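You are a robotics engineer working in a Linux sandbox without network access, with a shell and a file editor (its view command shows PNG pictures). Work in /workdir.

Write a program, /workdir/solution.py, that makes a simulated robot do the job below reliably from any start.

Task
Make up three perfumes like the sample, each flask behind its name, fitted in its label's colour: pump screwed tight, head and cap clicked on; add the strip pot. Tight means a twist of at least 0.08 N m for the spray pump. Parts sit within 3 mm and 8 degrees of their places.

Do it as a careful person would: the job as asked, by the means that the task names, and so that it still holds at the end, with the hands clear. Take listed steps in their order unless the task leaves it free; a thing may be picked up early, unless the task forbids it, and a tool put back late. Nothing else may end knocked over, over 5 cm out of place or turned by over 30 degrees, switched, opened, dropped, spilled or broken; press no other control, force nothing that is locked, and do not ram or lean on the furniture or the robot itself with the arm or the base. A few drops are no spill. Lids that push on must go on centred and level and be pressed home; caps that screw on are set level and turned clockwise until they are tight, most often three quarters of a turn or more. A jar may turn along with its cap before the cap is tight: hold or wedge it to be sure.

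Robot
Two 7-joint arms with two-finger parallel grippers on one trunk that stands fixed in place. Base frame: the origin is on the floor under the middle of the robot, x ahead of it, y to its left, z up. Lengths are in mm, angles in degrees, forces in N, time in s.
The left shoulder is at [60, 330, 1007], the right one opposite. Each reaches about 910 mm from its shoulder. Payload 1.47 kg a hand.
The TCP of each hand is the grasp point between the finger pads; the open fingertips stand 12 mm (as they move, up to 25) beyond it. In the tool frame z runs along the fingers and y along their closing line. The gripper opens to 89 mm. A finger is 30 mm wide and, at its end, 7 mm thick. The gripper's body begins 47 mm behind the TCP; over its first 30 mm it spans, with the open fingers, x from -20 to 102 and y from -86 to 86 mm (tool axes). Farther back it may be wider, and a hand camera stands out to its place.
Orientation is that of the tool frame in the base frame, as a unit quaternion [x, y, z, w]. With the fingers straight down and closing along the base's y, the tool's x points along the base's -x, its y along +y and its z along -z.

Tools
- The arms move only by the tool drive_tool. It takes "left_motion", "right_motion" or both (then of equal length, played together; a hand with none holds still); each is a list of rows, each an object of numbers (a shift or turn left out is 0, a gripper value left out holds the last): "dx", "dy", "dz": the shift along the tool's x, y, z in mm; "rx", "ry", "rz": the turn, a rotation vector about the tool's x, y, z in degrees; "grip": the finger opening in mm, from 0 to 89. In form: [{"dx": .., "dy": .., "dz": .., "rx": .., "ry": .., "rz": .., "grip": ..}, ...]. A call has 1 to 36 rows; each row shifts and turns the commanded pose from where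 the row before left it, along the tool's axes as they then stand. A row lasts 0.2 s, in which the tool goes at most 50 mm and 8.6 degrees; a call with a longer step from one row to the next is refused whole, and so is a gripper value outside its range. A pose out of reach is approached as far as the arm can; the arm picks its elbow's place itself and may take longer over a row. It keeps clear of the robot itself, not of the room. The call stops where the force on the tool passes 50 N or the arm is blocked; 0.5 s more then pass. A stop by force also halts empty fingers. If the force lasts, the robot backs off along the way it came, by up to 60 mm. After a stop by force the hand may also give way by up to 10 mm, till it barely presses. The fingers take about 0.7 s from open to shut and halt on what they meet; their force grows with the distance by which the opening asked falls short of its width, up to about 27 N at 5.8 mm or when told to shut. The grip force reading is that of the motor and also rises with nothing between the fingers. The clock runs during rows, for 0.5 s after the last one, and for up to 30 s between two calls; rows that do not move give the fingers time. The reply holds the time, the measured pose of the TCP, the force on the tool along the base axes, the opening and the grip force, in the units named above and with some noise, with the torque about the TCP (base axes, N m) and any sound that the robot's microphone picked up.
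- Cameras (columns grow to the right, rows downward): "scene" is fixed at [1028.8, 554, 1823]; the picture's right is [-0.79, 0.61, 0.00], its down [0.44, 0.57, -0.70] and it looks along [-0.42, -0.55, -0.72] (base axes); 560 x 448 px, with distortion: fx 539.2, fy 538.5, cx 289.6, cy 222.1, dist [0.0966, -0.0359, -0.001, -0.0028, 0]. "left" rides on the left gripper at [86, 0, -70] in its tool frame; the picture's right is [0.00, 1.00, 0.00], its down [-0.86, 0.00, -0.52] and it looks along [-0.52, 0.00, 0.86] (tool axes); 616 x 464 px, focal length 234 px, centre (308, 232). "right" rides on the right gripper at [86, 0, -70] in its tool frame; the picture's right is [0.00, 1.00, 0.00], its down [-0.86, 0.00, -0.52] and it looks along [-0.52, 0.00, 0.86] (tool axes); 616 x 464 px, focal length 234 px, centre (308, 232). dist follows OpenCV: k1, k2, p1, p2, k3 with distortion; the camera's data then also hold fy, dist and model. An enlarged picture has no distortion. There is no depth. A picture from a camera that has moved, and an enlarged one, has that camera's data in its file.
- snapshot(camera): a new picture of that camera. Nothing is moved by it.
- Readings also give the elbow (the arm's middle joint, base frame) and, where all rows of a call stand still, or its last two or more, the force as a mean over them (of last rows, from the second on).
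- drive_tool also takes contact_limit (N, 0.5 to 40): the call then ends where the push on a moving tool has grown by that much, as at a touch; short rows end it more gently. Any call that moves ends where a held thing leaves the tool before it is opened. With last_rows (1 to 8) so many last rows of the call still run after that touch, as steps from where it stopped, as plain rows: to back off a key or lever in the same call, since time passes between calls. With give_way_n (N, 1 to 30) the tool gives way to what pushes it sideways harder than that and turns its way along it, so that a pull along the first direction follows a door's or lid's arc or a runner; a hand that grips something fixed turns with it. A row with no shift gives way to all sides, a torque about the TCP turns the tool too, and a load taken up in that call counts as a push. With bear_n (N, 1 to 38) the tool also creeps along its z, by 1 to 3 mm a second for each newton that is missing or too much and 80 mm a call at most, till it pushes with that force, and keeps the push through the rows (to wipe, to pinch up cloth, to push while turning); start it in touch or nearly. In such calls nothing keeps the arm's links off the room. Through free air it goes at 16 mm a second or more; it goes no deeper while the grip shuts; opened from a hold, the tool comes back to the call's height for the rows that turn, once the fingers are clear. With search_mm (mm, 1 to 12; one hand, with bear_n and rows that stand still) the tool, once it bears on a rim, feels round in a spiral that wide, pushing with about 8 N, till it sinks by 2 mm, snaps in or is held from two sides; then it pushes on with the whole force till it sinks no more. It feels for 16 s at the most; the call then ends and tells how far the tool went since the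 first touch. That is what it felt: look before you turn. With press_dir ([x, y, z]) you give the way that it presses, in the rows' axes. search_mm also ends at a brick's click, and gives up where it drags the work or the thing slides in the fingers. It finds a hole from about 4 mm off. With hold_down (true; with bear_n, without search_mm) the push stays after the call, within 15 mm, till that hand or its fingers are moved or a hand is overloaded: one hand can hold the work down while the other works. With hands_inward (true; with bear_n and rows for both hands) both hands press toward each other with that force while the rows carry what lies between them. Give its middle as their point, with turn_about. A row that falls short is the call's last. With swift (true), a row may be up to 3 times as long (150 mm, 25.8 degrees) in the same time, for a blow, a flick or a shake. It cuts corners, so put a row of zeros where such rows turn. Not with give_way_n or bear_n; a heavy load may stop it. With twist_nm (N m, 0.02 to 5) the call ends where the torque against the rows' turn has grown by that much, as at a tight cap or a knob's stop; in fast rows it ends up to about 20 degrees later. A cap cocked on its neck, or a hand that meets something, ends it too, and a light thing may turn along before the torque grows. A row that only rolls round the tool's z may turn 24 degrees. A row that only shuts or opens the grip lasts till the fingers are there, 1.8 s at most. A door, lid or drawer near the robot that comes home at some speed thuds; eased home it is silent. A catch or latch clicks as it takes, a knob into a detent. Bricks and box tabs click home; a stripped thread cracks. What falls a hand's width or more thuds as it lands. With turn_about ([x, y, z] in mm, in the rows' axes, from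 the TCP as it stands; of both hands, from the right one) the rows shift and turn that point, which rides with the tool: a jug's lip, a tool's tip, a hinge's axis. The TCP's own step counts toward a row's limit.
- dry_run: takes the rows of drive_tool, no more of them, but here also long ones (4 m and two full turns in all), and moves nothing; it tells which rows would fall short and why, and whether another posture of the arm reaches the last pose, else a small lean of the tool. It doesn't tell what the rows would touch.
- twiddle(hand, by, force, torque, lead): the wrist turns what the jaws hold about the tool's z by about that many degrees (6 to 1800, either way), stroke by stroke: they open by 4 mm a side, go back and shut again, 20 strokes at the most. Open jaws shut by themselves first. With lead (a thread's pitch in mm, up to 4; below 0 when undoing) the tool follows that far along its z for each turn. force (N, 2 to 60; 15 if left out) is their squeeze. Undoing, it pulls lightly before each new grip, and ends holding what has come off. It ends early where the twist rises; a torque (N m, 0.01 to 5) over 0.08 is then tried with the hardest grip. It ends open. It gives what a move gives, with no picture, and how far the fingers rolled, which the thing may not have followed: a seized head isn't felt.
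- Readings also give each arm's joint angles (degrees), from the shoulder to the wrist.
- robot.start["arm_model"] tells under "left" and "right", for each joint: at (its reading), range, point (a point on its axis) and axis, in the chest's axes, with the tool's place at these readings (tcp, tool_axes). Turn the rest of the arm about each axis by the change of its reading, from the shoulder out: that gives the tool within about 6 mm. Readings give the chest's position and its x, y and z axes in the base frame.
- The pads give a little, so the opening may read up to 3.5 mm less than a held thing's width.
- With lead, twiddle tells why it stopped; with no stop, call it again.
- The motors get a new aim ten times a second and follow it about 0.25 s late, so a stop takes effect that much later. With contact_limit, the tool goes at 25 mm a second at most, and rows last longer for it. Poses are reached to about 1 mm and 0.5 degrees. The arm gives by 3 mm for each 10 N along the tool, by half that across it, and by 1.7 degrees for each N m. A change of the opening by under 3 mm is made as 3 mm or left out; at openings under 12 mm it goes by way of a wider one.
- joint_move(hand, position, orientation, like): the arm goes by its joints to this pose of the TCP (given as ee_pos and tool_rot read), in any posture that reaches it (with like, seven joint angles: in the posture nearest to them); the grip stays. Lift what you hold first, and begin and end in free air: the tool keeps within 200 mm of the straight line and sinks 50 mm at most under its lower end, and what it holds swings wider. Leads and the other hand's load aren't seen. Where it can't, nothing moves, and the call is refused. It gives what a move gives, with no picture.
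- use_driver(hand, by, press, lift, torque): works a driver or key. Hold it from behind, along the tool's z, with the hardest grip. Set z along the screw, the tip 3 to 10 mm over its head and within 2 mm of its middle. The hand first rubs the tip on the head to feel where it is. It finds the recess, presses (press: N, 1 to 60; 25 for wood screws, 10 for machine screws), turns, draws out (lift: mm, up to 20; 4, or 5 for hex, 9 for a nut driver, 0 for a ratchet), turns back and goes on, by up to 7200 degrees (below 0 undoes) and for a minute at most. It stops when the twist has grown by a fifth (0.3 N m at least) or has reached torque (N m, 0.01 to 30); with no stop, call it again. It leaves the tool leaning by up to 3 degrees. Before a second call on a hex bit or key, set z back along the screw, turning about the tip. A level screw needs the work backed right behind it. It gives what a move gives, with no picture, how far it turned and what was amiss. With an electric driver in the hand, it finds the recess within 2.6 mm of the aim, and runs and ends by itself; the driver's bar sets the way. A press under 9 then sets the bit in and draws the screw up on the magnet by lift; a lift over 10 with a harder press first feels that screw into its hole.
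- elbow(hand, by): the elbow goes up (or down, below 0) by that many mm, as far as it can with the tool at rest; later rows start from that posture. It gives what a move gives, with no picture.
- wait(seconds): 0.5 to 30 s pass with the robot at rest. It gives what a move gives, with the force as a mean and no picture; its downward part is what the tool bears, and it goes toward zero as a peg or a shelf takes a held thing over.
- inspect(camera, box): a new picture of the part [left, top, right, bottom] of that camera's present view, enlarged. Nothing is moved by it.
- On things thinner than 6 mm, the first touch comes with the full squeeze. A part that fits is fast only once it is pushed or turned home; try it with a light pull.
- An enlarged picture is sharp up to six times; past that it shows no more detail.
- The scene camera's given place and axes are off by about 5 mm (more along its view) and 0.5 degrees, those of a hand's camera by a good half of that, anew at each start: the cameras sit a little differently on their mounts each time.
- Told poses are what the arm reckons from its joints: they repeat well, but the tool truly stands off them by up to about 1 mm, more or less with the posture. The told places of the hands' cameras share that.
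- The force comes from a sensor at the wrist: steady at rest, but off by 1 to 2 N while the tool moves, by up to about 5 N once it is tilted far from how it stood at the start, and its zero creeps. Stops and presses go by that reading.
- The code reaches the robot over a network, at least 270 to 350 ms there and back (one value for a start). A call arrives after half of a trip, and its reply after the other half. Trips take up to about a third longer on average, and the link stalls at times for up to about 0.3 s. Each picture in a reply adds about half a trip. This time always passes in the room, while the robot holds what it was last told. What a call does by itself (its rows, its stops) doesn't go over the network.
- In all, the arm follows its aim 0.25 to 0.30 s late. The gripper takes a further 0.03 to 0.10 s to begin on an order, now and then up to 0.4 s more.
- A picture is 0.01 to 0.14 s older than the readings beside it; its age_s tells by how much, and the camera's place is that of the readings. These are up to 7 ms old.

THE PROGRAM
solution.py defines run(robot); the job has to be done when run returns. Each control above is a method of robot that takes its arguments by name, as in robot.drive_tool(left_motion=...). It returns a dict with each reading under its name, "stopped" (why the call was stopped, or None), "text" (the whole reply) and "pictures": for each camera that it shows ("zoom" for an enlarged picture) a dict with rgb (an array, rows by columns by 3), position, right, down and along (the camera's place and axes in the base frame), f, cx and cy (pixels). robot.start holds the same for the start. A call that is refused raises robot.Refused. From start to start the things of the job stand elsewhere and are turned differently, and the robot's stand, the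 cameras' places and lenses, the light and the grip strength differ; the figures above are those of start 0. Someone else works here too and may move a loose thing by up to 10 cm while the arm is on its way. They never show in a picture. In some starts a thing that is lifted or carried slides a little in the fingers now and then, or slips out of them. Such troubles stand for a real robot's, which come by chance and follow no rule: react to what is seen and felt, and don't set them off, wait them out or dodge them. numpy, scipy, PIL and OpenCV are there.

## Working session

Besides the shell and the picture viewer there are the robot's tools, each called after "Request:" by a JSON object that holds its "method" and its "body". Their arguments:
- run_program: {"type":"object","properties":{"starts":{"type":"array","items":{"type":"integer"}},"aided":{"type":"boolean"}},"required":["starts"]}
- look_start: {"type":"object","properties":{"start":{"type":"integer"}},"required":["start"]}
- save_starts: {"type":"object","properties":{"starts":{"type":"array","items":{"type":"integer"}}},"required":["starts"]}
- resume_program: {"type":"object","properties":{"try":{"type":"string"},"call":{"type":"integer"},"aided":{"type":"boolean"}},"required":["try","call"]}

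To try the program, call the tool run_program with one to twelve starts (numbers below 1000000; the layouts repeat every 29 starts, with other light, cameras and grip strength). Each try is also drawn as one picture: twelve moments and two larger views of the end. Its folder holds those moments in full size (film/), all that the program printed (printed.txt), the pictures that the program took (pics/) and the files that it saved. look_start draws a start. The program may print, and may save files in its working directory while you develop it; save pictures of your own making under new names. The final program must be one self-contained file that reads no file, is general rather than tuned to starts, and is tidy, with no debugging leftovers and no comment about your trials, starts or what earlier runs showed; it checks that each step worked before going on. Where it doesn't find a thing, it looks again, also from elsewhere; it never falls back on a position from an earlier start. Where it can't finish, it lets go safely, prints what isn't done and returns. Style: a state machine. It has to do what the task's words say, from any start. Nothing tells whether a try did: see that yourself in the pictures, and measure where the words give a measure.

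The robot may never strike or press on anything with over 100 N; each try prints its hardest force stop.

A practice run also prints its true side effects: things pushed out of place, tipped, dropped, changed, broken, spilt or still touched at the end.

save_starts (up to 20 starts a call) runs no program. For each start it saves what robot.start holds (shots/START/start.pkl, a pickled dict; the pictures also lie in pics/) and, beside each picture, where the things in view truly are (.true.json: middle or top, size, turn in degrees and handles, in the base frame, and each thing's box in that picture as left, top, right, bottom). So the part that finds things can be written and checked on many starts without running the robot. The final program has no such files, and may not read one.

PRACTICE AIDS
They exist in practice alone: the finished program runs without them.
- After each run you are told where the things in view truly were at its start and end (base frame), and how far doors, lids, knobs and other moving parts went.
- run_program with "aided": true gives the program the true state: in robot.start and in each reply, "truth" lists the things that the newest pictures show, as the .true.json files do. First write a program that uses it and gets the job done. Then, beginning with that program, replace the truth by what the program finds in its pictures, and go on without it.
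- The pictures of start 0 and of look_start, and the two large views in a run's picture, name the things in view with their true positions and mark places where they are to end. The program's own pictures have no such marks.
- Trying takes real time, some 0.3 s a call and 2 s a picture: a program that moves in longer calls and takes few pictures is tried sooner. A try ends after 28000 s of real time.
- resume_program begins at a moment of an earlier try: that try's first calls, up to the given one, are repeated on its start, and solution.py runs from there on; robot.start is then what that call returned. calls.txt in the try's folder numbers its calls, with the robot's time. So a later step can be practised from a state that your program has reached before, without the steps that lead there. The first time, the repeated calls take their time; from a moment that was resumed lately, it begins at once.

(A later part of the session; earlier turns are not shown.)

```bash
cd /workdir/dev; cat p7_job.py
```

```text
# ---------------------------------------------------------------- the job

COLOURS = ("gold", "black", "red")
GLASSES = ("yellow glass", "blue glass", "pink glass")
# The height of a part's middle over the stand: when it is set on, and when it is home.
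HEIGHTS = {"flask": (12, 12), "pump": (51.3, 45.3), "head": (67.5, 62), "cap": (69, 57), "pot": (11, 11)}
THREAD_PITCH, TIGHT_TWIST = 2.0, 0.15
TOUCH, PRESS_IN_GRIP, PRESS_FROM_TOP = 4.0, 13.0, 38.0
OVER_ALL = 868.0
MAX_TRIES, MAX_SCANS = 12, 60


class State(Enum):
    SURVEY = auto()
    SCAN = auto()
    CHOOSE = auto()
    LOOK = auto()
    PLAN = auto()
    PICK = auto()
    CARRY = auto()
    SET = auto()
    RELEASE = auto()
    SCREW = auto()
    PUSH = auto()
    CHECK = auto()
    RECOVER = auto()
    INSPECT = auto()
    FINISH = auto()
    END = auto()


@dataclass(eq=False)
class Step:
    """Bringing one part home. It is set on at entry, ends at seat, and builds on the step before."""
    part: Part
    entry: Pose
    seat: Pose
    before: "Step" = None
    tries: int = 0
    turned: float = 0.0
    fast: bool = False
    done: bool = False

    @property
    def rank(self):
        return list(HEIGHTS).index(self.part.kind)

    @property
    def travel(self):
        return self.entry.p[2] - self.seat.p[2]

    @property
    def distance(self):
        return np.linalg.norm(self.part.pose.p - self.seat.p) if self.part.pose else 0.0

    @property
    def clicks(self):
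        return self.part.kind in ("head", "cap")

    @property
    def below(self):
        """The steps that this one builds on, from the flask up."""
        return self.before.below + [self.before] if self.before else []

    @property
    def ready(self):
        return not self.done and self.tries < MAX_TRIES and all(step.done for step in self.below)

    @property
    def placed(self):
        """Whether the part is at its place, home or not."""
        if self.part.pose is None:
            return False
        off = self.part.pose.p - self.seat.p
        return np.hypot(*off[:2]) < 4 and -3 < off[2] < self.travel + 3 and self.part.pose.R[2, 2] > 0.98

    def finishing(self):
        """The state that follows when the part is at its place."""
        if self.fast or self.part.kind in ("flask", "pot"):
            return State.CHECK
        return State.PUSH if self.clicks else State.SCREW


def read_colours(views, things):
    """Gives each of three things, as lists of faces (points, normal), another of the three colours."""
    shares = np.zeros((3, 3))
    for row, faces in zip(shares, things):
        for view, (points, normal) in itertools.product(views, faces):
            facing = max(unit(view.camera.p - points.mean(0)) @ normal - 0.15, 0)
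            row += [facing * view.lookup(view.paints[colour], view.project(points)).mean() for colour in COLOURS]
        row /= row.sum() + 1e-6
    note("colours", shares.ravel())
    order = max(itertools.permutations(range(3)), key=lambda order: shares[range(3), order].sum())
    return [COLOURS[k] for k in order]


def label_faces(flask):
    points = np.array([(13, y, z) for y in range(-12, 13, 3) for z in range(-12, 13, 3)], float)
    return [(flask.pose(points * (side, 1, 1)), side * flask.pose.R[:, 0]) for side in (1, -1) if flask.pose]


def plate_faces(stand, pocket):
    return [(stand(rectangle(vec(PLATE_X, pocket[1], 0), vec(*PLATE_SIZE) - 4)[0]), Z)]


def raised(pose, level):
    return pose.shifted(Z * max(level - pose.p[2], 0))


class Hands:
    """Both arms at the site. One works at a time, while the other is out of the way."""

    def __init__(self, robot):
        self.robot, self.readings = robot, dict(robot.start)
        self.arms = [Arm(robot, name, self.readings) for name in SHOULDERS]
        self.site = self.arm = self.part = self.held = None
        self.scans = 0

    # -- moving about

    def load(self):
        """The corners of the held part in the tool frame."""
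        return NO_POINTS if self.held is None else self.held(self.part.shape.corners)

    def hover(self, pose, opening):
        """The pose above this one at which the hand and its load are clear of everything."""
        return raised(pose, Room(self.site).level([pose], opening, self.load()))

    def way(self, room, start, goal, openings, load):
        """The corners of a way up, over everything and down to the goal."""
        path = [start] + self.arm.between(start, goal, 12)
        level = max(room.level(path, opening, load) for opening in openings)
        return [raised(start, level), raised(goal, level), goal]

    def reach(self, goal, opening=None):
        """Takes the hand to the goal, if need be by way of a pose nearer the shoulder; tells if it can."""
        arm, ways = self.arm, [[goal]]
        if self.site:
            middle = (arm.aim.p + goal.p) / 2
            inward = unit((arm.shoulder - middle) * (1, 1, 0))
            easy = Pose(vec(*(middle + 90 * inward)[:2], max(middle[2], 960)), tool_axes(heading(-inward), 0))
            room, openings = Room(self.site), {arm.opening, arm.opening if opening is None else opening}
            direct, there, onward = (self.way(room, a, b, openings, self.load())
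                                     for a, b in ((arm.aim, goal), (arm.aim, easy), (easy, goal)))
            ways = [direct, there + onward]
        for corners in ways:
            corners = [b for a, b in zip([arm.aim] + corners, corners)
                       if not np.allclose(a.p, b.p) or a.turn_to(b) > 0.01]
            if not corners or arm.can_follow(corners):
                arm.go(*corners or [goal], opening=opening)
                return True
        return False

    def lift(self):
        """Raises the working hand straight up, clear of everything."""
        self.arm.go(self.hover(self.arm.aim, self.arm.opening), step=15)

    def park(self):
        rest = Pose(vec(340, 470 * self.arm.side, 1080), tool_axes(0, 0))
        if not (np.linalg.norm(self.arm.aim.p - rest.p) < 20 or self.reach(rest) or self.arm.swing_to(rest)):
            raise Trouble(f"the {self.arm.name} hand does not get out of the way")

    def use(self, arm):
        """Makes this the working arm, in a posture that leaves its joints room."""
        if self.arm not in (None, arm):
            self.park()
        self.arm = arm
        if arm.wound and self.held is None:
            self.park()
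            arm.swing_to(Pose(vec(620, 280 * arm.side, 1010), tool_axes(0, 0)))

    def travel(self, arm, goal, opening=None):
        self.use(arm)
        return self.reach(goal, opening)

    def approach(self, arm, poses, opening):
        """Brings the hand above the first of these poses, if it can then go through them all."""
        self.use(arm)
        over = self.hover(poses[0], opening)
        return arm.can_follow([over, *poses]) and self.reach(over, opening)

    # -- looking

    def close_up(self, part, pose):
        """A picture of the part at that pose, without what other parts hide of it."""
        view = self.arm.look_at(pose.p, np.linalg.norm(part.shape.corners, axis=1).max() + 14)
        nearer = [other for other in self.site.parts
                  if other is not part and other.pose and view.scale(other.pose.p) > view.scale(pose.p)]
        view.hide_behind(self.site.tops, [corners for other in nearer for corners in other.bodies])
        return view

    def face(self, point, sight, without=None):
        """Brings a camera to where it sees the point from about that direction; tells if it can."""
        room = Room(self.site, without)
        for arm in sorted(self.arms, key=lambda arm: np.linalg.norm(arm.shoulder - point) - 60 * (arm is self.arm)):
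            if any(self.travel(arm, pose) for pose in plan_look(room, arm, point, sight)[:4]):
                return True
        return False

    def stand_views(self, arm, stand):
        """Views of the stand from five sides."""
        point, views = stand.p + Y * 25 * arm.side, []
        for turn in (0, -45, 45, -85 * arm.side, 85 * arm.side):
            options = []
            for share, lean, above in itertools.product((1, 0.7), (20, 31, 40), (12, 22)):
                yaw = heading(point - arm.shoulder) + turn * share
                poses = (viewpoint(point, distance, yaw, lean, above) for distance in range(190, 300, 5))
                pose = next(pose for pose in poses if pose(hand_points(30)[0])[:, 2].min() > OVER_ALL)
                options.append((arm.strain(pose.p, pose.R) - 10 * share + pose.p[2] / 100, pose))
            if any(self.travel(arm, pose, 30.0) for pose in best_first(options)[:3]):
                views.append(arm.picture((308, 175), 1.33))
        return views

    def survey_views(self, arm, board):
        """Views of this arm's half of the board, from other places each time."""
        views, shift = [], (self.scans > 1) * 45 * (rot(Z * 137.5 * self.scans) @ X)
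        for x, y in ((-60, 130), (-60, 300), (-150, 230), (37, 215)):
            point = board.p + (x, y * arm.side, 0) + shift
            if self.travel(arm, viewpoint(point, 300, 0, 31), OPEN):
                views.append(arm.picture((308, 145 + 50 * (x > 0)), 1.6))
        return views


class Job(Hands):
    """The state machine. Each state is a method that returns the next state."""

    def __init__(self, robot):
        super().__init__(robot)
        self.steps, self.views = [], []
        self.step = self.move = None
        self.inspections = 0

    def run(self):
        state, stuck = State.SURVEY, 0
        while state is not State.END:
            try:
                state, stuck = getattr(self, state.name.lower())(), 0
            except (Trouble, self.robot.Refused) as trouble:
                print(f"{state.name.lower()}: {trouble}")
                stuck += 1
                state = State.RECOVER if stuck < 4 else State.FINISH

    # -- finding things

    def survey(self):
        """Finds the stand, the board and the parts, and calibrates the hands' cameras on the stand."""
        self.scans += 1
        self.use(self.arms[1])
        former, stand = self.site, self.find_stand(self.arms[0])
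        board = former.board if self.steps else stand @ Pose(-STAND)
        stands, views = [], []
        for arm in self.arms:
            close, wide = self.stand_views(arm, stand), self.survey_views(arm, board)
            if len(close) < 2 or len(wide) < 2:
                raise Trouble(f"the {arm.name} camera does not get to the stand")
            arm.mount, seen, agreement = calibrate(close + wide, stand)
            note("calibrated", len(close), len(wide), agreement)
            if agreement < 0.35:
                raise Trouble("the pictures of the stand do not agree")
            arm.white = white_of(close + wide, board)
            for view in wide:
                view.white = arm.white
                view.hide_behind([])
            stands.append(seen)
            views += wide
        stand = upright(np.mean([s.p for s in stands], 0), np.mean([heading(s.R[:, 0]) for s in stands]))
        for arm, seen in zip(self.arms, stands):
            arm.bias = seen.p - stand.p
        self.site = Site(stand, find_board(views, board))
        self.site.note_clutter(views)
        if self.steps:
            self.follow_stand(former, views)
        else:
            self.list_steps(views)
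        return State.CHOOSE

    def find_stand(self, arm):
        for x, y in ((580, 100), (580, -50), (580, 250), (700, 100), (460, 100)):
            if self.travel(arm, viewpoint(vec(x, y, STAND_Z), 330, 0, 31)):
                stand = spot_stand(arm.picture((308, 232), 1.0))
                if stand:
                    return stand
        raise Trouble("the stand was not found")

    def list_steps(self, views):
        """Finds the parts, and matches flasks, name plates and fittings by their colour."""
        site = self.site
        flasks = [Part("flask", glass, f"{glass} flask") for glass in GLASSES]
        fittings = [Part(kind, colour, f"{colour} {kind}") for kind in ("pump", "head", "cap") for colour in COLOURS]
        pot = Part("pot", "pink", "strip pot")
        site.parts = [*flasks, *fittings, pot, Part("sample", "green glass", "sample")]
        site.search(site.parts, views)
        if sum(flask.pose is None for flask in flasks) > 1:
            raise Trouble("the flasks were not found")
        pockets = dict(zip(read_colours(views, [plate_faces(site.stand, pocket) for pocket in POCKETS]), POCKETS))
        stacks = [(pockets[colour], [flask] + [part for part in fittings if part.paint == colour])
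                  for flask, colour in zip(flasks, read_colours(views, [label_faces(flask) for flask in flasks]))]
        for pocket, parts in stacks + [(POT_POCKET, [pot])]:
            step = None
            for part in parts:
                step = Step(part, *(site.stand @ upright(pocket + Z * z) for z in HEIGHTS[part.kind]), before=step)
                self.steps.append(step)

    def follow_stand(self, former, views):
        """Carries the steps over from the former site: the stand has been moved, with all that is on it."""
        moved = self.site.stand @ former.stand.inverse()
        placed = [step.part for step in self.steps if step.placed]
        for part in placed:
            part.pose = moved @ part.pose
        for step in self.steps:
            step.entry, step.seat = moved @ step.entry, moved @ step.seat
            step.part.hints = [moved @ hint for hint in step.part.hints]
        self.site.parts = former.parts
        self.site.search([part for part in former.parts if part not in placed], views)
        note("moved", self.site.stand.p - former.stand.p, heading(moved.R[:, 0]), self.arms[0].bias)

    def scan(self):
        """Checks that the stand has not been moved, and looks anew for all parts that are not at their places."""
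        self.scans += 1
        views = []
        for arm in sorted(self.arms, key=lambda arm: arm is not self.arm):
            views += self.survey_views(arm, self.site.board)
        self.site.search([step.part for step in self.steps if not step.placed], views)
        note("scan", [(s.part.name, s.part.pose and (s.part.pose.p.round().tolist(), s.part.standing)) for s in self.steps if not s.placed])
        note("stand", stand_likeness(views, self.site.stand))
        return State.CHOOSE if stand_likeness(views, self.site.stand) > 0.55 else State.SURVEY

    def choose(self):
        """Takes up the next step: flasks, pumps, heads, caps, and then the pot; of each kind, the farthest first."""
        ready = [step for step in self.steps if step.ready]
        if not ready:
            return State.INSPECT
        self.step = min(ready, key=lambda step: (step.rank, step.tries, -step.distance))
        self.step.tries += 1
        self.part = self.step.part
        return State.LOOK if self.part.pose else State.SCAN

    def look(self):
        """Takes a close look at the part: where exactly it is, and which way round."""
        part = self.part
        if not self.face(part.pose.p, Z, part):
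            part.pose, part.decoys = None, part.decoys + [part.pose.p]
            raise Trouble(f"no camera gets to the {part.name}")
        self.views = [self.close_up(part, part.pose)]
        if part.kind in ("head", "cap") and not self.step.placed:
            part.pose = self.site.stance_at(part, self.views, part.pose)
        if part.kind in ("head", "cap") and not part.standing:
            for axis in (part.pose.R[:, 2], -part.pose.R[:, 2]):
                if self.face(part.pose.p + axis * part.shape.half[2], unit(axis + Z), part):
                    self.views.append(self.close_up(part, part.pose))
        score, pose = self.site.settle(part, self.views, part.pose)
        note("look", part, score, pose.p - part.pose.p, pose)
        # On its flask, a part is seen against another of the same colour.
        placed = part is self.step.part and self.step.placed
        if score < (0.3 if placed else 0.45 if part.kind == "pump" and self.step.tries > 4 else 0.55):
            print(f"look: the {part.name} is not where it was seen")
            part.pose, part.decoys = None, part.decoys + [part.pose.p]
            return State.SCAN
        part.pose = part.right_way_round(self.views, pose)
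        return self.step.finishing() if part is self.step.part and self.step.placed else State.PLAN

    # -- moving a part

    def plan(self):
        """Chooses the arm and the grasp; where there is none, this part or one in its way is moved aside."""
        part, step = self.part, self.step
        room, plans = Room(self.site, part), []
        if part is step.part:
            plans += plan_moves(room, self.arms, part, step.seat if step.clicks else step.entry)[:12]
        if part is not step.part or step.tries > 2:
            plans += plan_aside(room, self.arms, part, step.part.pose.p)[:8]
        for plan in plans:
            self.use(plan.arm)
            pick, put = plan.start @ plan.grasp, plan.goal @ plan.grasp
            onward = self.way(room, pick, put, [plan.width], plan.grasp.inverse()(part.shape.corners))
            if self.approach(plan.arm, [pick, *onward], plan.opening):
                self.move = plan
                part.misses += [pick.R, put.R]
                note("plan", part, plans.index(plan), plan)
                return State.PICK
        print(f"plan: there is no way to take the {part.name} now")
        loose = [other.part for other in self.steps if other is not step and other.part.pose and not other.placed]
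        near = best_first([(gap if gap < 90 else np.inf, other) for other in loose
                           for gap in [np.linalg.norm(other.pose.p - step.part.pose.p)]])
        if part is step.part and step.tries > 1 and near:
            self.part = near[(step.tries - 2) % len(near)]
            return State.LOOK
        return State.CHOOSE

    def still_there(self, pose):
        """Checks in a new picture, unless it is hidden there, that the part has not moved."""
        part, view = self.part, self.close_up(self.part, pose)
        score, seen = self.site.settle(part, [view], pose)
        note("there", part, score, seen.p - pose.p, part.in_sight(view, pose), pose)
        if part.in_sight(view, pose) > 0.7 and (score < 0.3 or np.linalg.norm(seen.p - pose.p) > 6):
            raise Trouble(f"the {part.name} is not where it was seen")
        return view

    def pick(self):
        """Goes down around the part, looking before and after, and takes hold of it."""
        arm, part, plan = self.arm, self.part, self.move
        yaw_play = 0.001 if part.shape.round and part.standing else 5
        views = self.views + [self.still_there(plan.start)]
        start = part.fitted(views, plan.start, vec(3, 3, 0.2, 0.2, 0.2, yaw_play), (1.5, 1))
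        if arm.feel(start @ plan.grasp, TOUCH + 1, step=4.5):
            raise Trouble(f"the hand met something beside the {part.name}")
        self.still_there(start)
        width = arm.grip(0)
        note("grip", part, width, plan.width)
        if not -4 < width - plan.width < 2:
            raise Trouble(f"the {part.name} is not between the fingers")
        held, planned = arm.pose.inverse() @ start, plan.grasp.inverse()
        pitch = rotvec(held.R @ planned.R.T)[1]
        self.held = Pose(vec(held.p[0], planned.p[1], held.p[2]), rot(Y * pitch) @ planned.R)
        part.pose, part.decoys, part.hints = None, [], []
        return State.CARRY

    def holding(self):
        return self.held is not None and -5 < self.arm.opening - self.move.width < 3

    def goal(self):
        """The hand's pose at which the held part is set down or set on."""
        goal = self.move.goal
        if self.move.final:
            goal = Pose(self.step.entry.p + self.arm.bias, goal.R)
        return goal @ self.held.inverse()

    def carry(self):
        if not self.reach(self.hover(self.goal(), self.arm.opening)):
            raise Trouble(f"there is no way for the {self.part.name}")
        return State.SET

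    def attempts(self):
        """Poses of the hand to set the part down with: as planned, and then a little aside.

        A pump may have swivelled between the pads so that its tube misses, so it is also tried tilted.
        """
        arm, held, pump = self.arm, self.held, self.part.kind == "pump"
        for pitch, k in itertools.product((0, 7, -7, 14, -14, 21, -21) if pump else (0,), range(5 if pump else 14)):
            self.held = Pose(held.p, rot(Y * pitch) @ held.R)
            goal = self.goal().shifted(rot(Z * 137.5 * k) @ X * 0.9 * math.sqrt(k))
            if not pitch or arm.can_follow([self.hover(goal, arm.opening), goal]):
                yield goal
        self.held = held

    def set(self):
        """Lowers the part till it touches; where it does not go in, lifts it and tries again."""
        arm, part = self.arm, self.part
        arm.clicked = False
        if self.move.final:
            part.hints = [self.step.entry, self.step.seat]
        for goal in self.attempts():
            arm.go(self.hover(goal, arm.opening))
            touched = arm.feel(goal.shifted(-20 * Z), TOUCH)
            if not self.holding():
                raise Trouble(f"the {part.name} has left the fingers")
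            note("set", part, round(float(angle_between(goal.R[:, 2], -Z))), arm.pose.p - goal.p)
            if not touched:
                break
            if arm.pose.p[2] - goal.p[2] < 8 and (not self.move.final or self.engages(goal.p[2])):
                return State.RELEASE
            self.lift()
        for flask in self.step.below[:1]:
            flask.done = False
        raise Trouble(f"the {part.name} does not go to its place")

    def engages(self, level):
        """Presses a fitting on that has touched; tells if it is on far enough to let go of it."""
        arm, step = self.arm, self.step
        if step.clicks:
            arm.press(PRESS_IN_GRIP, level - step.travel - 1.5)
            note("pressed", self.part, arm.clicked, arm.pose.p[2] - level)
            return arm.clicked or level - arm.pose.p[2] > 0.35 * step.travel
        if self.part.kind == "pump" and arm.pose.p[2] - level > 2:
            arm.press(TOUCH + 2, level + 1)
            note("nudged", self.part, arm.pose.p[2] - level)
            return arm.pose.p[2] - level < 3
        return True

    def release(self):
        """Lets go of the part and lifts the hand clear."""
        self.part.pose, self.part.misses, self.held = self.move.goal, [], None
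        self.step.turned = 0.0
        self.arm.grip(self.move.opening)
        self.lift()
        if not self.move.final:
            return State.CHOOSE
        self.step.fast = self.step.clicks and self.arm.clicked
        return self.step.finishing()

    # -- making a part fast

    def screw(self):
        """Turns the pump clockwise, stroke by stroke, till two strokes in a row meet the twist."""
        part, step = self.part, self.step
        width = 2 * part.shape.half[0]
        opening, part.pose = width + 2 * FINGER_PLAY, step.seat

        def hand(turn, turned):
            height = max(step.travel - turned * THREAD_PITCH / 360, 0)
            return upright(step.seat.p + arm.bias + Z * height, -turn) @ first.shifted(-step.seat.p)

        for arm, first, sweep in plan_stroke(Room(self.site, part), self.arms, part)[:40:4]:
            if self.approach(arm, [hand(0, 0), hand(sweep / 2, math.inf), hand(sweep, math.inf)], opening):
                break
        else:
            raise Trouble(f"no hand can turn the {part.name}")
        turns, tight = np.linspace(0, sweep, math.ceil(sweep / 8) + 1), 0
        stopped = arm.feel(hand(0, step.turned), TOUCH + 1, step=4.5)
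        while tight < 2:
            if stopped or abs(arm.grip(0) - width) > 3:
                part.pose = None
                raise Trouble(f"the {part.name} is not between the fingers")
            stopped = arm.follow([hand(t, step.turned + t) for t in turns[1:]], twist_nm=TIGHT_TWIST)
            turn = (heading(first.R[:, 1]) - heading(arm.pose.R[:, 1]) + 20) % 360 - 20
            step.turned += turn
            note("stroke", part, turn, step.turned, stopped, arm.read("moment"), arm.read("contact_force"))
            tight = tight + 1 if stopped and "torque" in stopped and (not tight or turn < 40) else 0
            arm.grip(opening)
            if step.turned > 2000 * step.tries:
                raise Trouble(f"the {part.name} does not get tight")
            back = [hand(t, step.turned) for t in turns[::-1] if t < max(turn, 0) + 4]
            stopped = tight < 2 and arm.follow(back)
        step.fast = step.turned * THREAD_PITCH / 360 > step.travel / 2
        self.lift()
        if not step.fast:
            raise Trouble(f"the {part.name} jams before it is down")
        return State.CHECK

    def push(self):
        """Presses the head or the cap home from above, with shut fingers."""
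        part, step = self.part, self.step
        for arm, pose in plan_push(Room(self.site, part), self.arms, step.seat(Z * part.shape.half[2]))[:40:4]:
            home = pose.shifted(arm.bias)
            if self.approach(arm, [home.shifted(6 * Z), home], 0.0):
                break
        else:
            raise Trouble(f"no hand can press on the {part.name}")
        arm.grip(0)
        arm.clicked = False
        touched = arm.feel(home.shifted(-5.5 * Z), TOUCH)
        if not arm.clicked and (not touched or arm.pose.p[2] < home.p[2] - 4):
            part.pose = None
            raise Trouble(f"the {part.name} is not on its flask")
        load, height = arm.press(PRESS_FROM_TOP, home.p[2] - 4)
        self.lift()
        note("pushed", part, arm.clicked, load, height - home.p[2])
        step.fast = arm.clicked or load > PRESS_FROM_TOP - 4 and abs(height - home.p[2]) < 2
        if not step.fast:
            raise Trouble(f"the {part.name} did not click")
        return State.CHECK

    # -- checking

    def is_home(self, step):
        """Looks whether a part is at its seat."""
        part, seat = step.part, step.seat.shifted(self.arm.bias)
        view = self.close_up(part, seat)
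        seen = part.fitted([view], seat, vec(2, 2, 1, 1, 1, 2), (2.5, 1.5, 1))
        score = part.likeness([view], seen)[0]
        note("check", part, score, seen.p - seat.p)
        return score > 0.3 and np.linalg.norm(seen.p - seat.p) < 4

    def confirm(self, step):
        """Books the step as done if its part is at home: a pump or a head as felt, the others as seen."""
        step.done = (step.part.kind in ("pump", "head") or self.is_home(step)
                     or self.face(step.seat.p, Z, step.part) and self.is_home(step))
        step.part.pose = step.seat if step.done else None
        step.fast &= step.done
        if not step.done:
            print(f"check: the {step.part.name} is not at its place")
        return step.done

    def check(self):
        return State.CHOOSE if self.confirm(self.step) else State.SCAN

    def inspect(self):
        """Looks once more at the top part of each perfume and at the pot."""
        self.inspections += 1
        tops = [step for step in self.steps if step.done and step.part.kind in ("cap", "pot")]
        if self.inspections > 3 or not self.face(self.site.stand(50 * Z), Z):
            return State.FINISH
        return State.FINISH if all([self.confirm(step) for step in tops]) else State.SCAN

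    # -- ending

    def let_go(self):
        """Puts down what the working hand holds and lifts it clear."""
        arm = self.arm
        arm.aim = arm.pose
        if self.holding():
            # The part may have slid in the fingers, so it is carried with room to spare below it.
            held, self.held = self.held, self.held.shifted(-25 * arm.pose.R[2])
            self.lift()
            for goal in plan_rest(Room(self.site), arm, self.part, held, self.move.width)[:8]:
                if self.reach(self.hover(goal, arm.opening)):
                    break
            arm.feel(arm.aim.shifted(Z * (TABLE_Z - arm.aim.p[2])), TOUCH)
            self.part.pose = arm.pose @ held
        self.held = None
        if arm.read("grip_force") > 5:
            arm.grip(min(arm.opening + 2 * FINGER_PLAY, OPEN))
        arm.go(raised(self.hover(arm.aim, arm.opening), min(arm.aim.p[2] + 30, 900)), step=15)

    def recover(self):
        if not self.steps:
            return State.SURVEY if self.scans < 4 else State.FINISH
        if self.held is not None and not self.holding():
            # A part that has slipped keeps its turn, since it may now lie in the way of the others.
            self.step.tries -= 1
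        self.let_go()
        return State.SCAN if self.scans < MAX_SCANS else State.FINISH

    def finish(self):
        """Takes the hands away and tells what is not done."""
        try:
            if self.steps:
                self.let_go()
            self.park()
        except (Trouble, self.robot.Refused) as trouble:
            print(f"finish: {trouble}")
        undone = [step.part.name for step in self.steps if not step.done] if self.steps else ["the whole job"]
        print("not done: " + ", ".join(undone) if undone else "done: three perfumes and the strip pot are on the stand")
        return State.END


def run(robot):
    Job(robot).run()
```

```bash
cd /workdir/dev; cat t44.py; cat tilt.py; cat dbg.py; cat p0_base.py p1_arm.py
```

```text
from lv import *
import multiprocessing as mp
def one(d):
    run,s=d.split('/')[-1].split('_start'); L=rl(run,s)
    p=spot_stand(lview(L,0)); q=Pose(*L['site']['stand'][1:])
    return (run,s,p and (round(np.linalg.norm(p.p-q.p)),round(p.turn_to(q))))
if __name__=='__main__':
    R=mp.Pool(6).map(one,sorted(glob.glob('/workdir/runs/03[03456]_start*')))
    print(len(R),[r for r in R if not r[2] or r[2][0]>9 or r[2][1]>4])
    L=rl('036',260)
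    for i in range(43,51):
        t=time.time(); p=spot_stand(lview(L,i)); print(i,p and (p.p.round(),round(heading(p.R[:,0]))),'%.1fs'%(time.time()-t),end='; ')

def inject(job):
    """false in-hand pitch for pumps; a stale stand pose at two moments"""
    import random
    rng=random.Random(int(abs(job.readings['left_ee_pos'][0]*10+job.readings['right_ee_pos'][1]*1000))); seen=set()
    carry,choose=job.carry,job.choose; when=set(rng.sample(range(1,13),2))
    def carry2():
        if job.part.kind=='pump' and job.part not in seen:
            seen.add(job.part); a=rng.choice([-1,1])*rng.uniform(5,18)
            job.held=Pose(job.held.p,rot(Y*a)@job.held.R); note('TILTED',job.part.name,a)
        return carry()
    def choose2():
        n=sum(s.done for s in job.steps)
        if n in when:
            when.discard(n); note('RESURVEY',n,job.arms[0].mount,job.arms[0].bias); return State.SURVEY
        return choose()
    job.carry,job.choose=carry2,choose2

import pickle, time, traceback
LOG=[]; NOTES=[]; CALLS=[]
class Spy:
    def __init__(s,robot):
        s.r=robot; s.start=robot.start; s.Refused=robot.Refused; s.last=robot.start; s.n=0
    def __getattr__(s,name):
        def call(**kw):
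            s.n+=1
            r=getattr(s.r,name)(**kw)
            if 'time_s' in r and 'left_ee_pos' in r: s.last=r
            read={k:v for k,v in s.last.items() if k not in('pictures','text','truth','arm_model')}
            extra=' | '.join(l for l in r['text'].split('\n') if not l.startswith(('left','right','chest','time_s')))
            if name=='dry_run': extra=r['text']
            CALLS.append(dict(n=s.n,name=name,kw={k:(len(v) if 'motion' in k else v) for k,v in kw.items()},read=read,extra=extra[:400],state=STATE[0],
                aims={a.name:(a.aim.p,a.aim.R) for a in JOB[0].arms} if JOB else None))
            if r.get('pictures'):
                pic=dict(list(r['pictures'].values())[0]); pic['jpg']=cv2.imencode('.jpg',pic.pop('rgb')[...,::-1],[cv2.IMWRITE_JPEG_QUALITY,97,cv2.IMWRITE_JPEG_SAMPLING_FACTOR,cv2.IMWRITE_JPEG_SAMPLING_FACTOR_444])[1]
                a=[a for a in JOB[0].arms if a.name==kw.get('camera')]
                LOG.append(dict(n=s.n,tag=STATE[0],hand=kw.get('camera'),pic=pic,truth=r.get('truth'),read=read))
            return r
        return call
STATE=['']; JOB=[]
def plain(v):
    if isinstance(v,Pose): return ('pose',v.p,v.R)
    if isinstance(v,Part): return v.name
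    if isinstance(v,Plan):
        f=lambda h:'%d/%d'%(angle_between(h.R[:,2],-Z),v.arm.roll(h))
        return '%s%.1f %s>%s w%d%s'%(v.arm.name[0],v.cost,f(v.start@v.grasp),f(v.goal@v.grasp),v.width,'' if v.final else ' REST')
    return v
def note(*a):
    NOTES.append((JOB[0].robot.n,len(LOG)-1)+tuple(plain(v) for v in a))
def run(robot):
    job=Job(Spy(robot)); JOB.append(job)
    for st in State:
        f=getattr(job,st.name.lower(),None)
        if f:
            def g(f=f,st=st):
                STATE[0]=st.name.lower()+' '+(job.part.name if job.part else '')
                try: return f()
                except (Trouble,robot.Refused) as e:
                    note('TROUBLE',st.name,str(e)); print('[%d]'%job.robot.n,end=' '); raise
            setattr(job,st.name.lower(),g)
    if 'inject' in globals(): inject(job)
    try: job.run()
    except Exception: print(traceback.format_exc()[-900:])
    print('calls',job.robot.n,'t',job.readings['time_s'],'cpu %.0f'%time.process_time())
    s=job.site
    pickle.dump(dict(log=LOG,notes=NOTES,calls=CALLS,cal={a.name:(a.mount,a.white,a.bias) for a in job.arms},
        site=s and dict(stand=plain(s.stand),board=plain(s.board),parts=[(p.kind,p.paint,p.name,plain(p.pose)) for p in s.parts])),open('log.pkl','wb'))
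"""Makes up three perfumes on the marble stand and adds the strip pot.

Lengths are in mm, angles in degrees, forces in N, all in the robot's base frame.
"""
import itertools
import math
from dataclasses import dataclass, field, replace
from enum import Enum, auto
from functools import cached_property, lru_cache

import cv2
import numpy as np
from scipy.optimize import least_squares
from scipy.spatial.transform import Rotation

# ---------------------------------------------------------------- geometry

X, Y, Z = np.eye(3)
FINGERS_DOWN = np.diag([1.0, -1.0, -1.0])


def vec(*values):
    return np.array(values, float)


def unit(v):
    return v / np.maximum(np.linalg.norm(v, axis=-1, keepdims=True), 1e-9)


def dot(a, b):
    return (a * b).sum(-1)


def angle_between(a, b):
    return np.degrees(np.arccos(np.clip(dot(a, b), -1, 1)))


def rot(v):
    """Rotation matrix (or matrices) of a rotation vector in degrees."""
    return Rotation.from_rotvec(np.asarray(v, float), degrees=True).as_matrix()


def rotvec(R):
    return Rotation.from_matrix(R).as_rotvec(degrees=True)


def wrap(angle):
    return (angle + 180.0) % 360.0 - 180.0


def heading(v):
    return math.degrees(math.atan2(v[1], v[0]))


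def tool_axes(yaw, lean):
    """Tool axes with the camera side toward yaw and the fingers leaning that way."""
    return rot(Z * yaw) @ rot(-Y * lean) @ FINGERS_DOWN


def swing_twist(R):
    """Splits tool axes into a swing away from straight down and a yaw."""
    axis = np.cross(-Z, R[:, 2])
    swing = unit(axis) * math.degrees(math.atan2(np.linalg.norm(axis), -R[2, 2]))
    return swing, heading(rot(-swing) @ R[:, 0])


@dataclass
class Pose:
    p: np.ndarray
    R: np.ndarray = field(default_factory=lambda: np.eye(3))

    def __matmul__(self, other):
        return Pose(self.p + self.R @ other.p, self.R @ other.R)

    def __call__(self, points):
        return np.asarray(points, float) @ self.R.T + self.p

    def inverse(self):
        return Pose(-self.R.T @ self.p, self.R.T)

    def shifted(self, shift):
        return Pose(self.p + shift, self.R)

    def turn_to(self, other):
        return np.linalg.norm(rotvec(self.R.T @ other.R))


def upright(p, yaw=0.0):
    return Pose(np.array(p, float), rot(Z * yaw))


def softened(errors, scale):
    """Errors whose squares grow only slowly beyond scale, so that outliers count for little."""
    return np.sign(errors) * scale * np.sqrt(np.log1p((errors / scale) ** 2))


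def corners_of(box):
    """The eight corners of a box given by its low and high corner."""
    return np.array(list(itertools.product(*np.transpose(box))), float)


class Trouble(Exception):
    """A step did not go as planned."""


# ---------------------------------------------------------------- the arms

CAMERA = Pose(vec(86, 0, -70), np.array([[0, -0.856, -0.517], [1, 0, 0], [0, -0.517, 0.856]]))
SHOULDERS = {"left": vec(60, 330, 1007), "right": vec(60, -330, 1007)}
UPPER_ARM, FOREARM, WRIST_OFFSET, HAND_LENGTH = 297.7, 351.2, 76.0, 247.0
OPEN = 88.0
EASY_JOINTS = [0, 20, 0, 100, 0, 80, 0]


def fingertip(opening):
    """How far the fingertips stand beyond the TCP; they swing on 55 mm links."""
    return math.sqrt(55.0 ** 2 - (opening / 2 - 9.0) ** 2) - 29.9


def hand_boxes(opening):
    """The fingers, the knuckles and the body of the hand as boxes in the tool frame."""
    half, tip = opening / 2, fingertip(opening)

    def pair(*boxes):
        return [np.array(box, float) * (1, side, 1) for box in boxes for side in (1, -1)]

    fingers = pair(((-15.5, half, tip - 10), (15.5, half + 7, tip)),
                   ((-15.5, half, tip - 44), (15.5, half + 13, tip - 10)))
    knuckles = pair(((-16, half - 4, tip - 56), (16, half + 22, tip - 44)),
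                    ((-16, half - 12, tip - 66), (16, half + 38, tip - 54)),
                    ((-10, 40, tip - 100), (10, max(half + 44, 60), tip - 64)))
    body = np.array([((-24, -52, -75), (24, 52, -47)), ((-64, -20, -122), (-38, 20, -76)),
                     ((38, -17, -100), (107, 17, -58)), ((-38, -52, -190), (38, 52, -75)),
                     ((-55, -55, -300), (55, 55, -190))], float)
    return fingers, knuckles, list(body)


@lru_cache(maxsize=None)
def hand_points(opening):
    """Points on the fingers' edges, and on the surface of the rest of the hand."""
    def sampled(boxes, spacing, faces):
        points = []
        for low, high in boxes:
            axes = [np.linspace(a, b, math.ceil(abs(b - a) / spacing) + 1) for a, b in zip(low, high)]
            grid = np.array(list(itertools.product(*axes)))
            points.append(grid[((grid == low) | (grid == high)).sum(1) >= faces])
        return np.vstack(points).astype(np.float32)

    fingers, knuckles, body = hand_boxes(opening)
    rest = [sampled(knuckles, 13, 2), sampled(body[:3], 13, 1), sampled(body[3:], 24, 1)]
    return sampled(fingers, 6, 2), np.vstack(rest)


class Arm:
    """One arm with its gripper and camera."""

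    def __init__(self, robot, name, readings):
        self.robot, self.name, self.readings = robot, name, readings
        self.shoulder = SHOULDERS[name]
        self.side = np.sign(self.shoulder[1])
        self.mount, self.white = np.zeros(6), np.full(3, 170.0)
        self.bias, self.clicked = np.zeros(3), False
        self.aim = self.pose
        model = robot.start["arm_model"][name]
        self.roll_sign = -np.sign(np.dot(model["axis"][6], np.array(model["tool_axes"])[2]))

    def read(self, what):
        return np.array(self.readings[f"{self.name}_{what}"], float)

    @property
    def pose(self):
        return Pose(self.read("ee_pos"), Rotation.from_quat(self.read("tool_rot")).as_matrix())

    @property
    def opening(self):
        return float(self.read("opening"))

    # -- what the arm can do

    @property
    def wound(self):
        """Whether the first and the third joint have turned far against each other, toward their ends."""
        return abs(self.read("joint angles")[2]) > 70

    def bearing(self, pose):
        """Direction from the shoulder to the wrist."""
        return heading(pose.p - HAND_LENGTH * pose.R[:, 2] - self.shoulder)

    def roll(self, pose):
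        """How far the camera side is turned from the arm's own direction."""
        return wrap(swing_twist(pose.R)[1] - self.bearing(pose))

    def strain(self, p, R):
        """For TCP poses, a cost that grows toward the end of the reach and the wrist's limits."""
        along = R[..., 2]
        flange = p - HAND_LENGTH * along - self.shoulder
        forearm = unit(flange)
        for _ in range(3):
            aside = unit(forearm - dot(forearm, along)[..., None] * along)
            line = flange - WRIST_OFFSET * aside
            span, level = np.linalg.norm(line, axis=-1), unit(np.cross(Z, line))
            cosine = (span ** 2 + FOREARM ** 2 - UPPER_ARM ** 2) / (2 * span * FOREARM)
            dip = np.arccos(np.minimum(cosine, 1.0))[..., None] + math.radians(12.7)
            forearm = np.cos(dip) * unit(line) + np.sin(dip) * np.cross(level, unit(line))
        slack = UPPER_ARM + FOREARM - span
        swivel = abs(np.degrees(np.arctan2(dot(along, level), dot(along, np.cross(level, forearm)))))
        bend, roll = angle_between(forearm, along), angle_between(aside, R[..., 0])
        excess = ((45 - slack) / 12, (28 - bend) / 12, (swivel - 60) / 30, (roll - 90) / 40)
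        cost = sum(np.maximum(e, 0) ** 2 for e in excess)
        return np.where((slack < 10) | (span < 250) | (roll > 155) | (swivel > 140), np.inf, cost)

    # -- paths

    def between(self, a, b, step, turn=8.4, roll=None):
        """Poses from a to b, turning the way that the last joint allows."""
        (swing_a, yaw_a), (swing_b, _) = swing_twist(a.R), swing_twist(b.R)
        roll_a = self.roll(a) if roll is None else roll + wrap(self.roll(a) - roll)
        spin = self.roll(b) - roll_a + wrap(self.bearing(b) - self.bearing(a))
        sweep = math.hypot(spin, np.linalg.norm(swing_b - swing_a)) * 1.05
        count = max(1, math.ceil(np.linalg.norm(b.p - a.p) / step), math.ceil(sweep / turn))
        while True:
            poses = [Pose(a.p + t * (b.p - a.p),
                          rot(swing_a + t * (swing_b - swing_a)) @ tool_axes(yaw_a + t * spin, 0))
                     for t in np.arange(count + 1) / count]
            if all(np.linalg.norm(rotvec(u.R.T @ v.R)) <= turn for u, v in zip(poses, poses[1:])):
                return poses[1:]
            count += 1

    def route(self, goals, step, turn=8.4):
        """Poses from the present aim through the goals."""
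        joints = self.read("joint angles")
        roll = self.roll_sign * (joints[6] + joints[4] * math.cos(math.radians(joints[5])))
        poses = [self.aim]
        for goal in goals:
            poses += self.between(poses[-1], goal, step, turn, roll if len(poses) == 1 else None)
        return poses[1:]

    def rows(self, poses):
        steps = [a.inverse() @ b for a, b in zip([self.aim] + poses, poses)]
        names = ("dx", "dy", "dz", "rx", "ry", "rz")
        return [dict(zip(names, map(float, np.r_[s.p, rotvec(s.R)]))) for s in steps]

    def can_follow(self, goals):
        rows = self.rows(self.route(goals, step=300.0, turn=30.0))
        try:
            return "every row is in reach" in self.robot.dry_run(**{f"{self.name}_motion": rows})["text"]
        except self.robot.Refused:
            return False

    # -- moving

    def drive(self, rows, **options):
        """Runs the rows and listens for a click; returns why the arm was stopped, if it was."""
        self.readings.update(self.robot.drive_tool(**{f"{self.name}_motion": rows}, **options))
        self.clicked |= any(sound in self.readings["text"] for sound in ("snap", "click"))
        return self.readings["stopped"]

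    def follow(self, poses, opening=None, **options):
        """Drives through the poses; returns why the arm was stopped, if it was."""
        for first in range(0, len(poses), 36):
            part = poses[first:first + 36]
            rows = self.rows(part)
            if opening is not None:
                rows[0]["grip"] = float(opening)
            stopped = self.drive(rows, **options)
            astray = np.linalg.norm(self.pose.p - part[-1].p) > 2.5 or self.pose.turn_to(part[-1]) > 1.2
            self.aim = self.pose if stopped or astray else part[-1]
            if stopped:
                return stopped
        return None

    def go(self, *goals, step=35.0, opening=None):
        """Moves through free air, with a pause at each corner, and checks that the hand got there."""
        poses = []
        for pose in self.route(goals, step):
            poses += [pose] * (1 + any(np.allclose(pose.p, goal.p) for goal in goals[:-1]))
        stopped = self.follow(poses, opening)
        if not stopped and self.aim is not poses[-1] and np.linalg.norm(self.pose.p - goals[-1].p) < 30:
            stopped = self.follow(self.route(goals[-1:], step))
        if stopped:
            raise Trouble(f"the {self.name} hand was stopped: {stopped}")
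        if np.linalg.norm(self.pose.p - goals[-1].p) > 4 or self.pose.turn_to(goals[-1]) > 3:
            raise Trouble(f"the {self.name} hand fell short of its goal")

    def swing_to(self, goal):
        """Goes to the goal by the joints, into an easy posture; tells if it can."""
        place = dict(position=goal.p.tolist(), orientation=Rotation.from_matrix(goal.R).as_quat().tolist())
        try:
            self.readings.update(self.robot.joint_move(hand=self.name, like=EASY_JOINTS, **place))
        except self.robot.Refused:
            return False
        self.aim = self.pose
        note("swing", self.name, self.read("joint angles"), self.pose.p - goal.p)
        return True

    def feel(self, goal, limit, step=2.5):
        """Moves toward the goal till the hand meets something; tells if it did."""
        stopped = self.follow(self.route([goal], step), contact_limit=limit)
        if stopped and "force" not in stopped:
            raise Trouble(f"the {self.name} hand was stopped: {stopped}")
        return bool(stopped)

    def press(self, force, floor):
        """Pushes straight down till a click, that force or that height, and eases off.

        The arm gives under load, so each push also takes back the hand's drift to the side.
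        Returns the force and the height that it got to.
        """
        line, tare = self.pose, self.read("contact_force")[2]
        for _ in range(30):
            load, height = self.read("contact_force")[2] - tare, self.pose.p[2]
            if self.clicked or load > force or height < floor:
                break
            aim = Pose(self.aim.p + (line.p - self.pose.p) * (1, 1, 0) - 2.5 * Z, line.R @ self.pose.R.T @ self.aim.R)
            stopped = self.drive(self.rows([aim]))
            self.aim = self.pose if stopped else aim
            if stopped:
                break
        self.go(Pose(vec(*line.p[:2], self.pose.p[2] + 0.3), line.R))
        note("press", load, self.clicked)
        return load, height

    def grip(self, opening):
        self.drive([{"grip": float(opening)}])
        return self.opening

    # -- looking

    def picture(self, centre, zoom):
        """An enlarged picture around a pixel of the camera's view."""
        half = vec(308, 232) / zoom
        centre = np.clip(centre, half, vec(616, 464) - half)
        box = [int(round(v)) for v in np.r_[centre - half, centre + half]]
        reply = self.robot.inspect(camera=self.name, box=box)
        return View(reply["pictures"]["zoom"], self.pose, self.opening, self.mount, self.white)

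    def look_at(self, point, radius):
        """A picture that shows a ball of that radius around the point."""
        q = (self.pose @ CAMERA).inverse()(point)
        zoom = np.clip(q[2] ** 2 / (radius * np.linalg.norm(q)), 1.05, 6)
        return self.picture(vec(308, 232) + 234 * q[:2] / q[2], zoom)


def viewpoint(point, distance, yaw, lean, above=0.0):
    """The TCP pose that shows the point this many degrees above the picture's middle."""
    R = tool_axes(yaw, lean)
    sight = CAMERA.R @ unit(vec(0, -math.tan(math.radians(above)), 1))
    return Pose(point - R @ (CAMERA.p + distance * sight), R)
```

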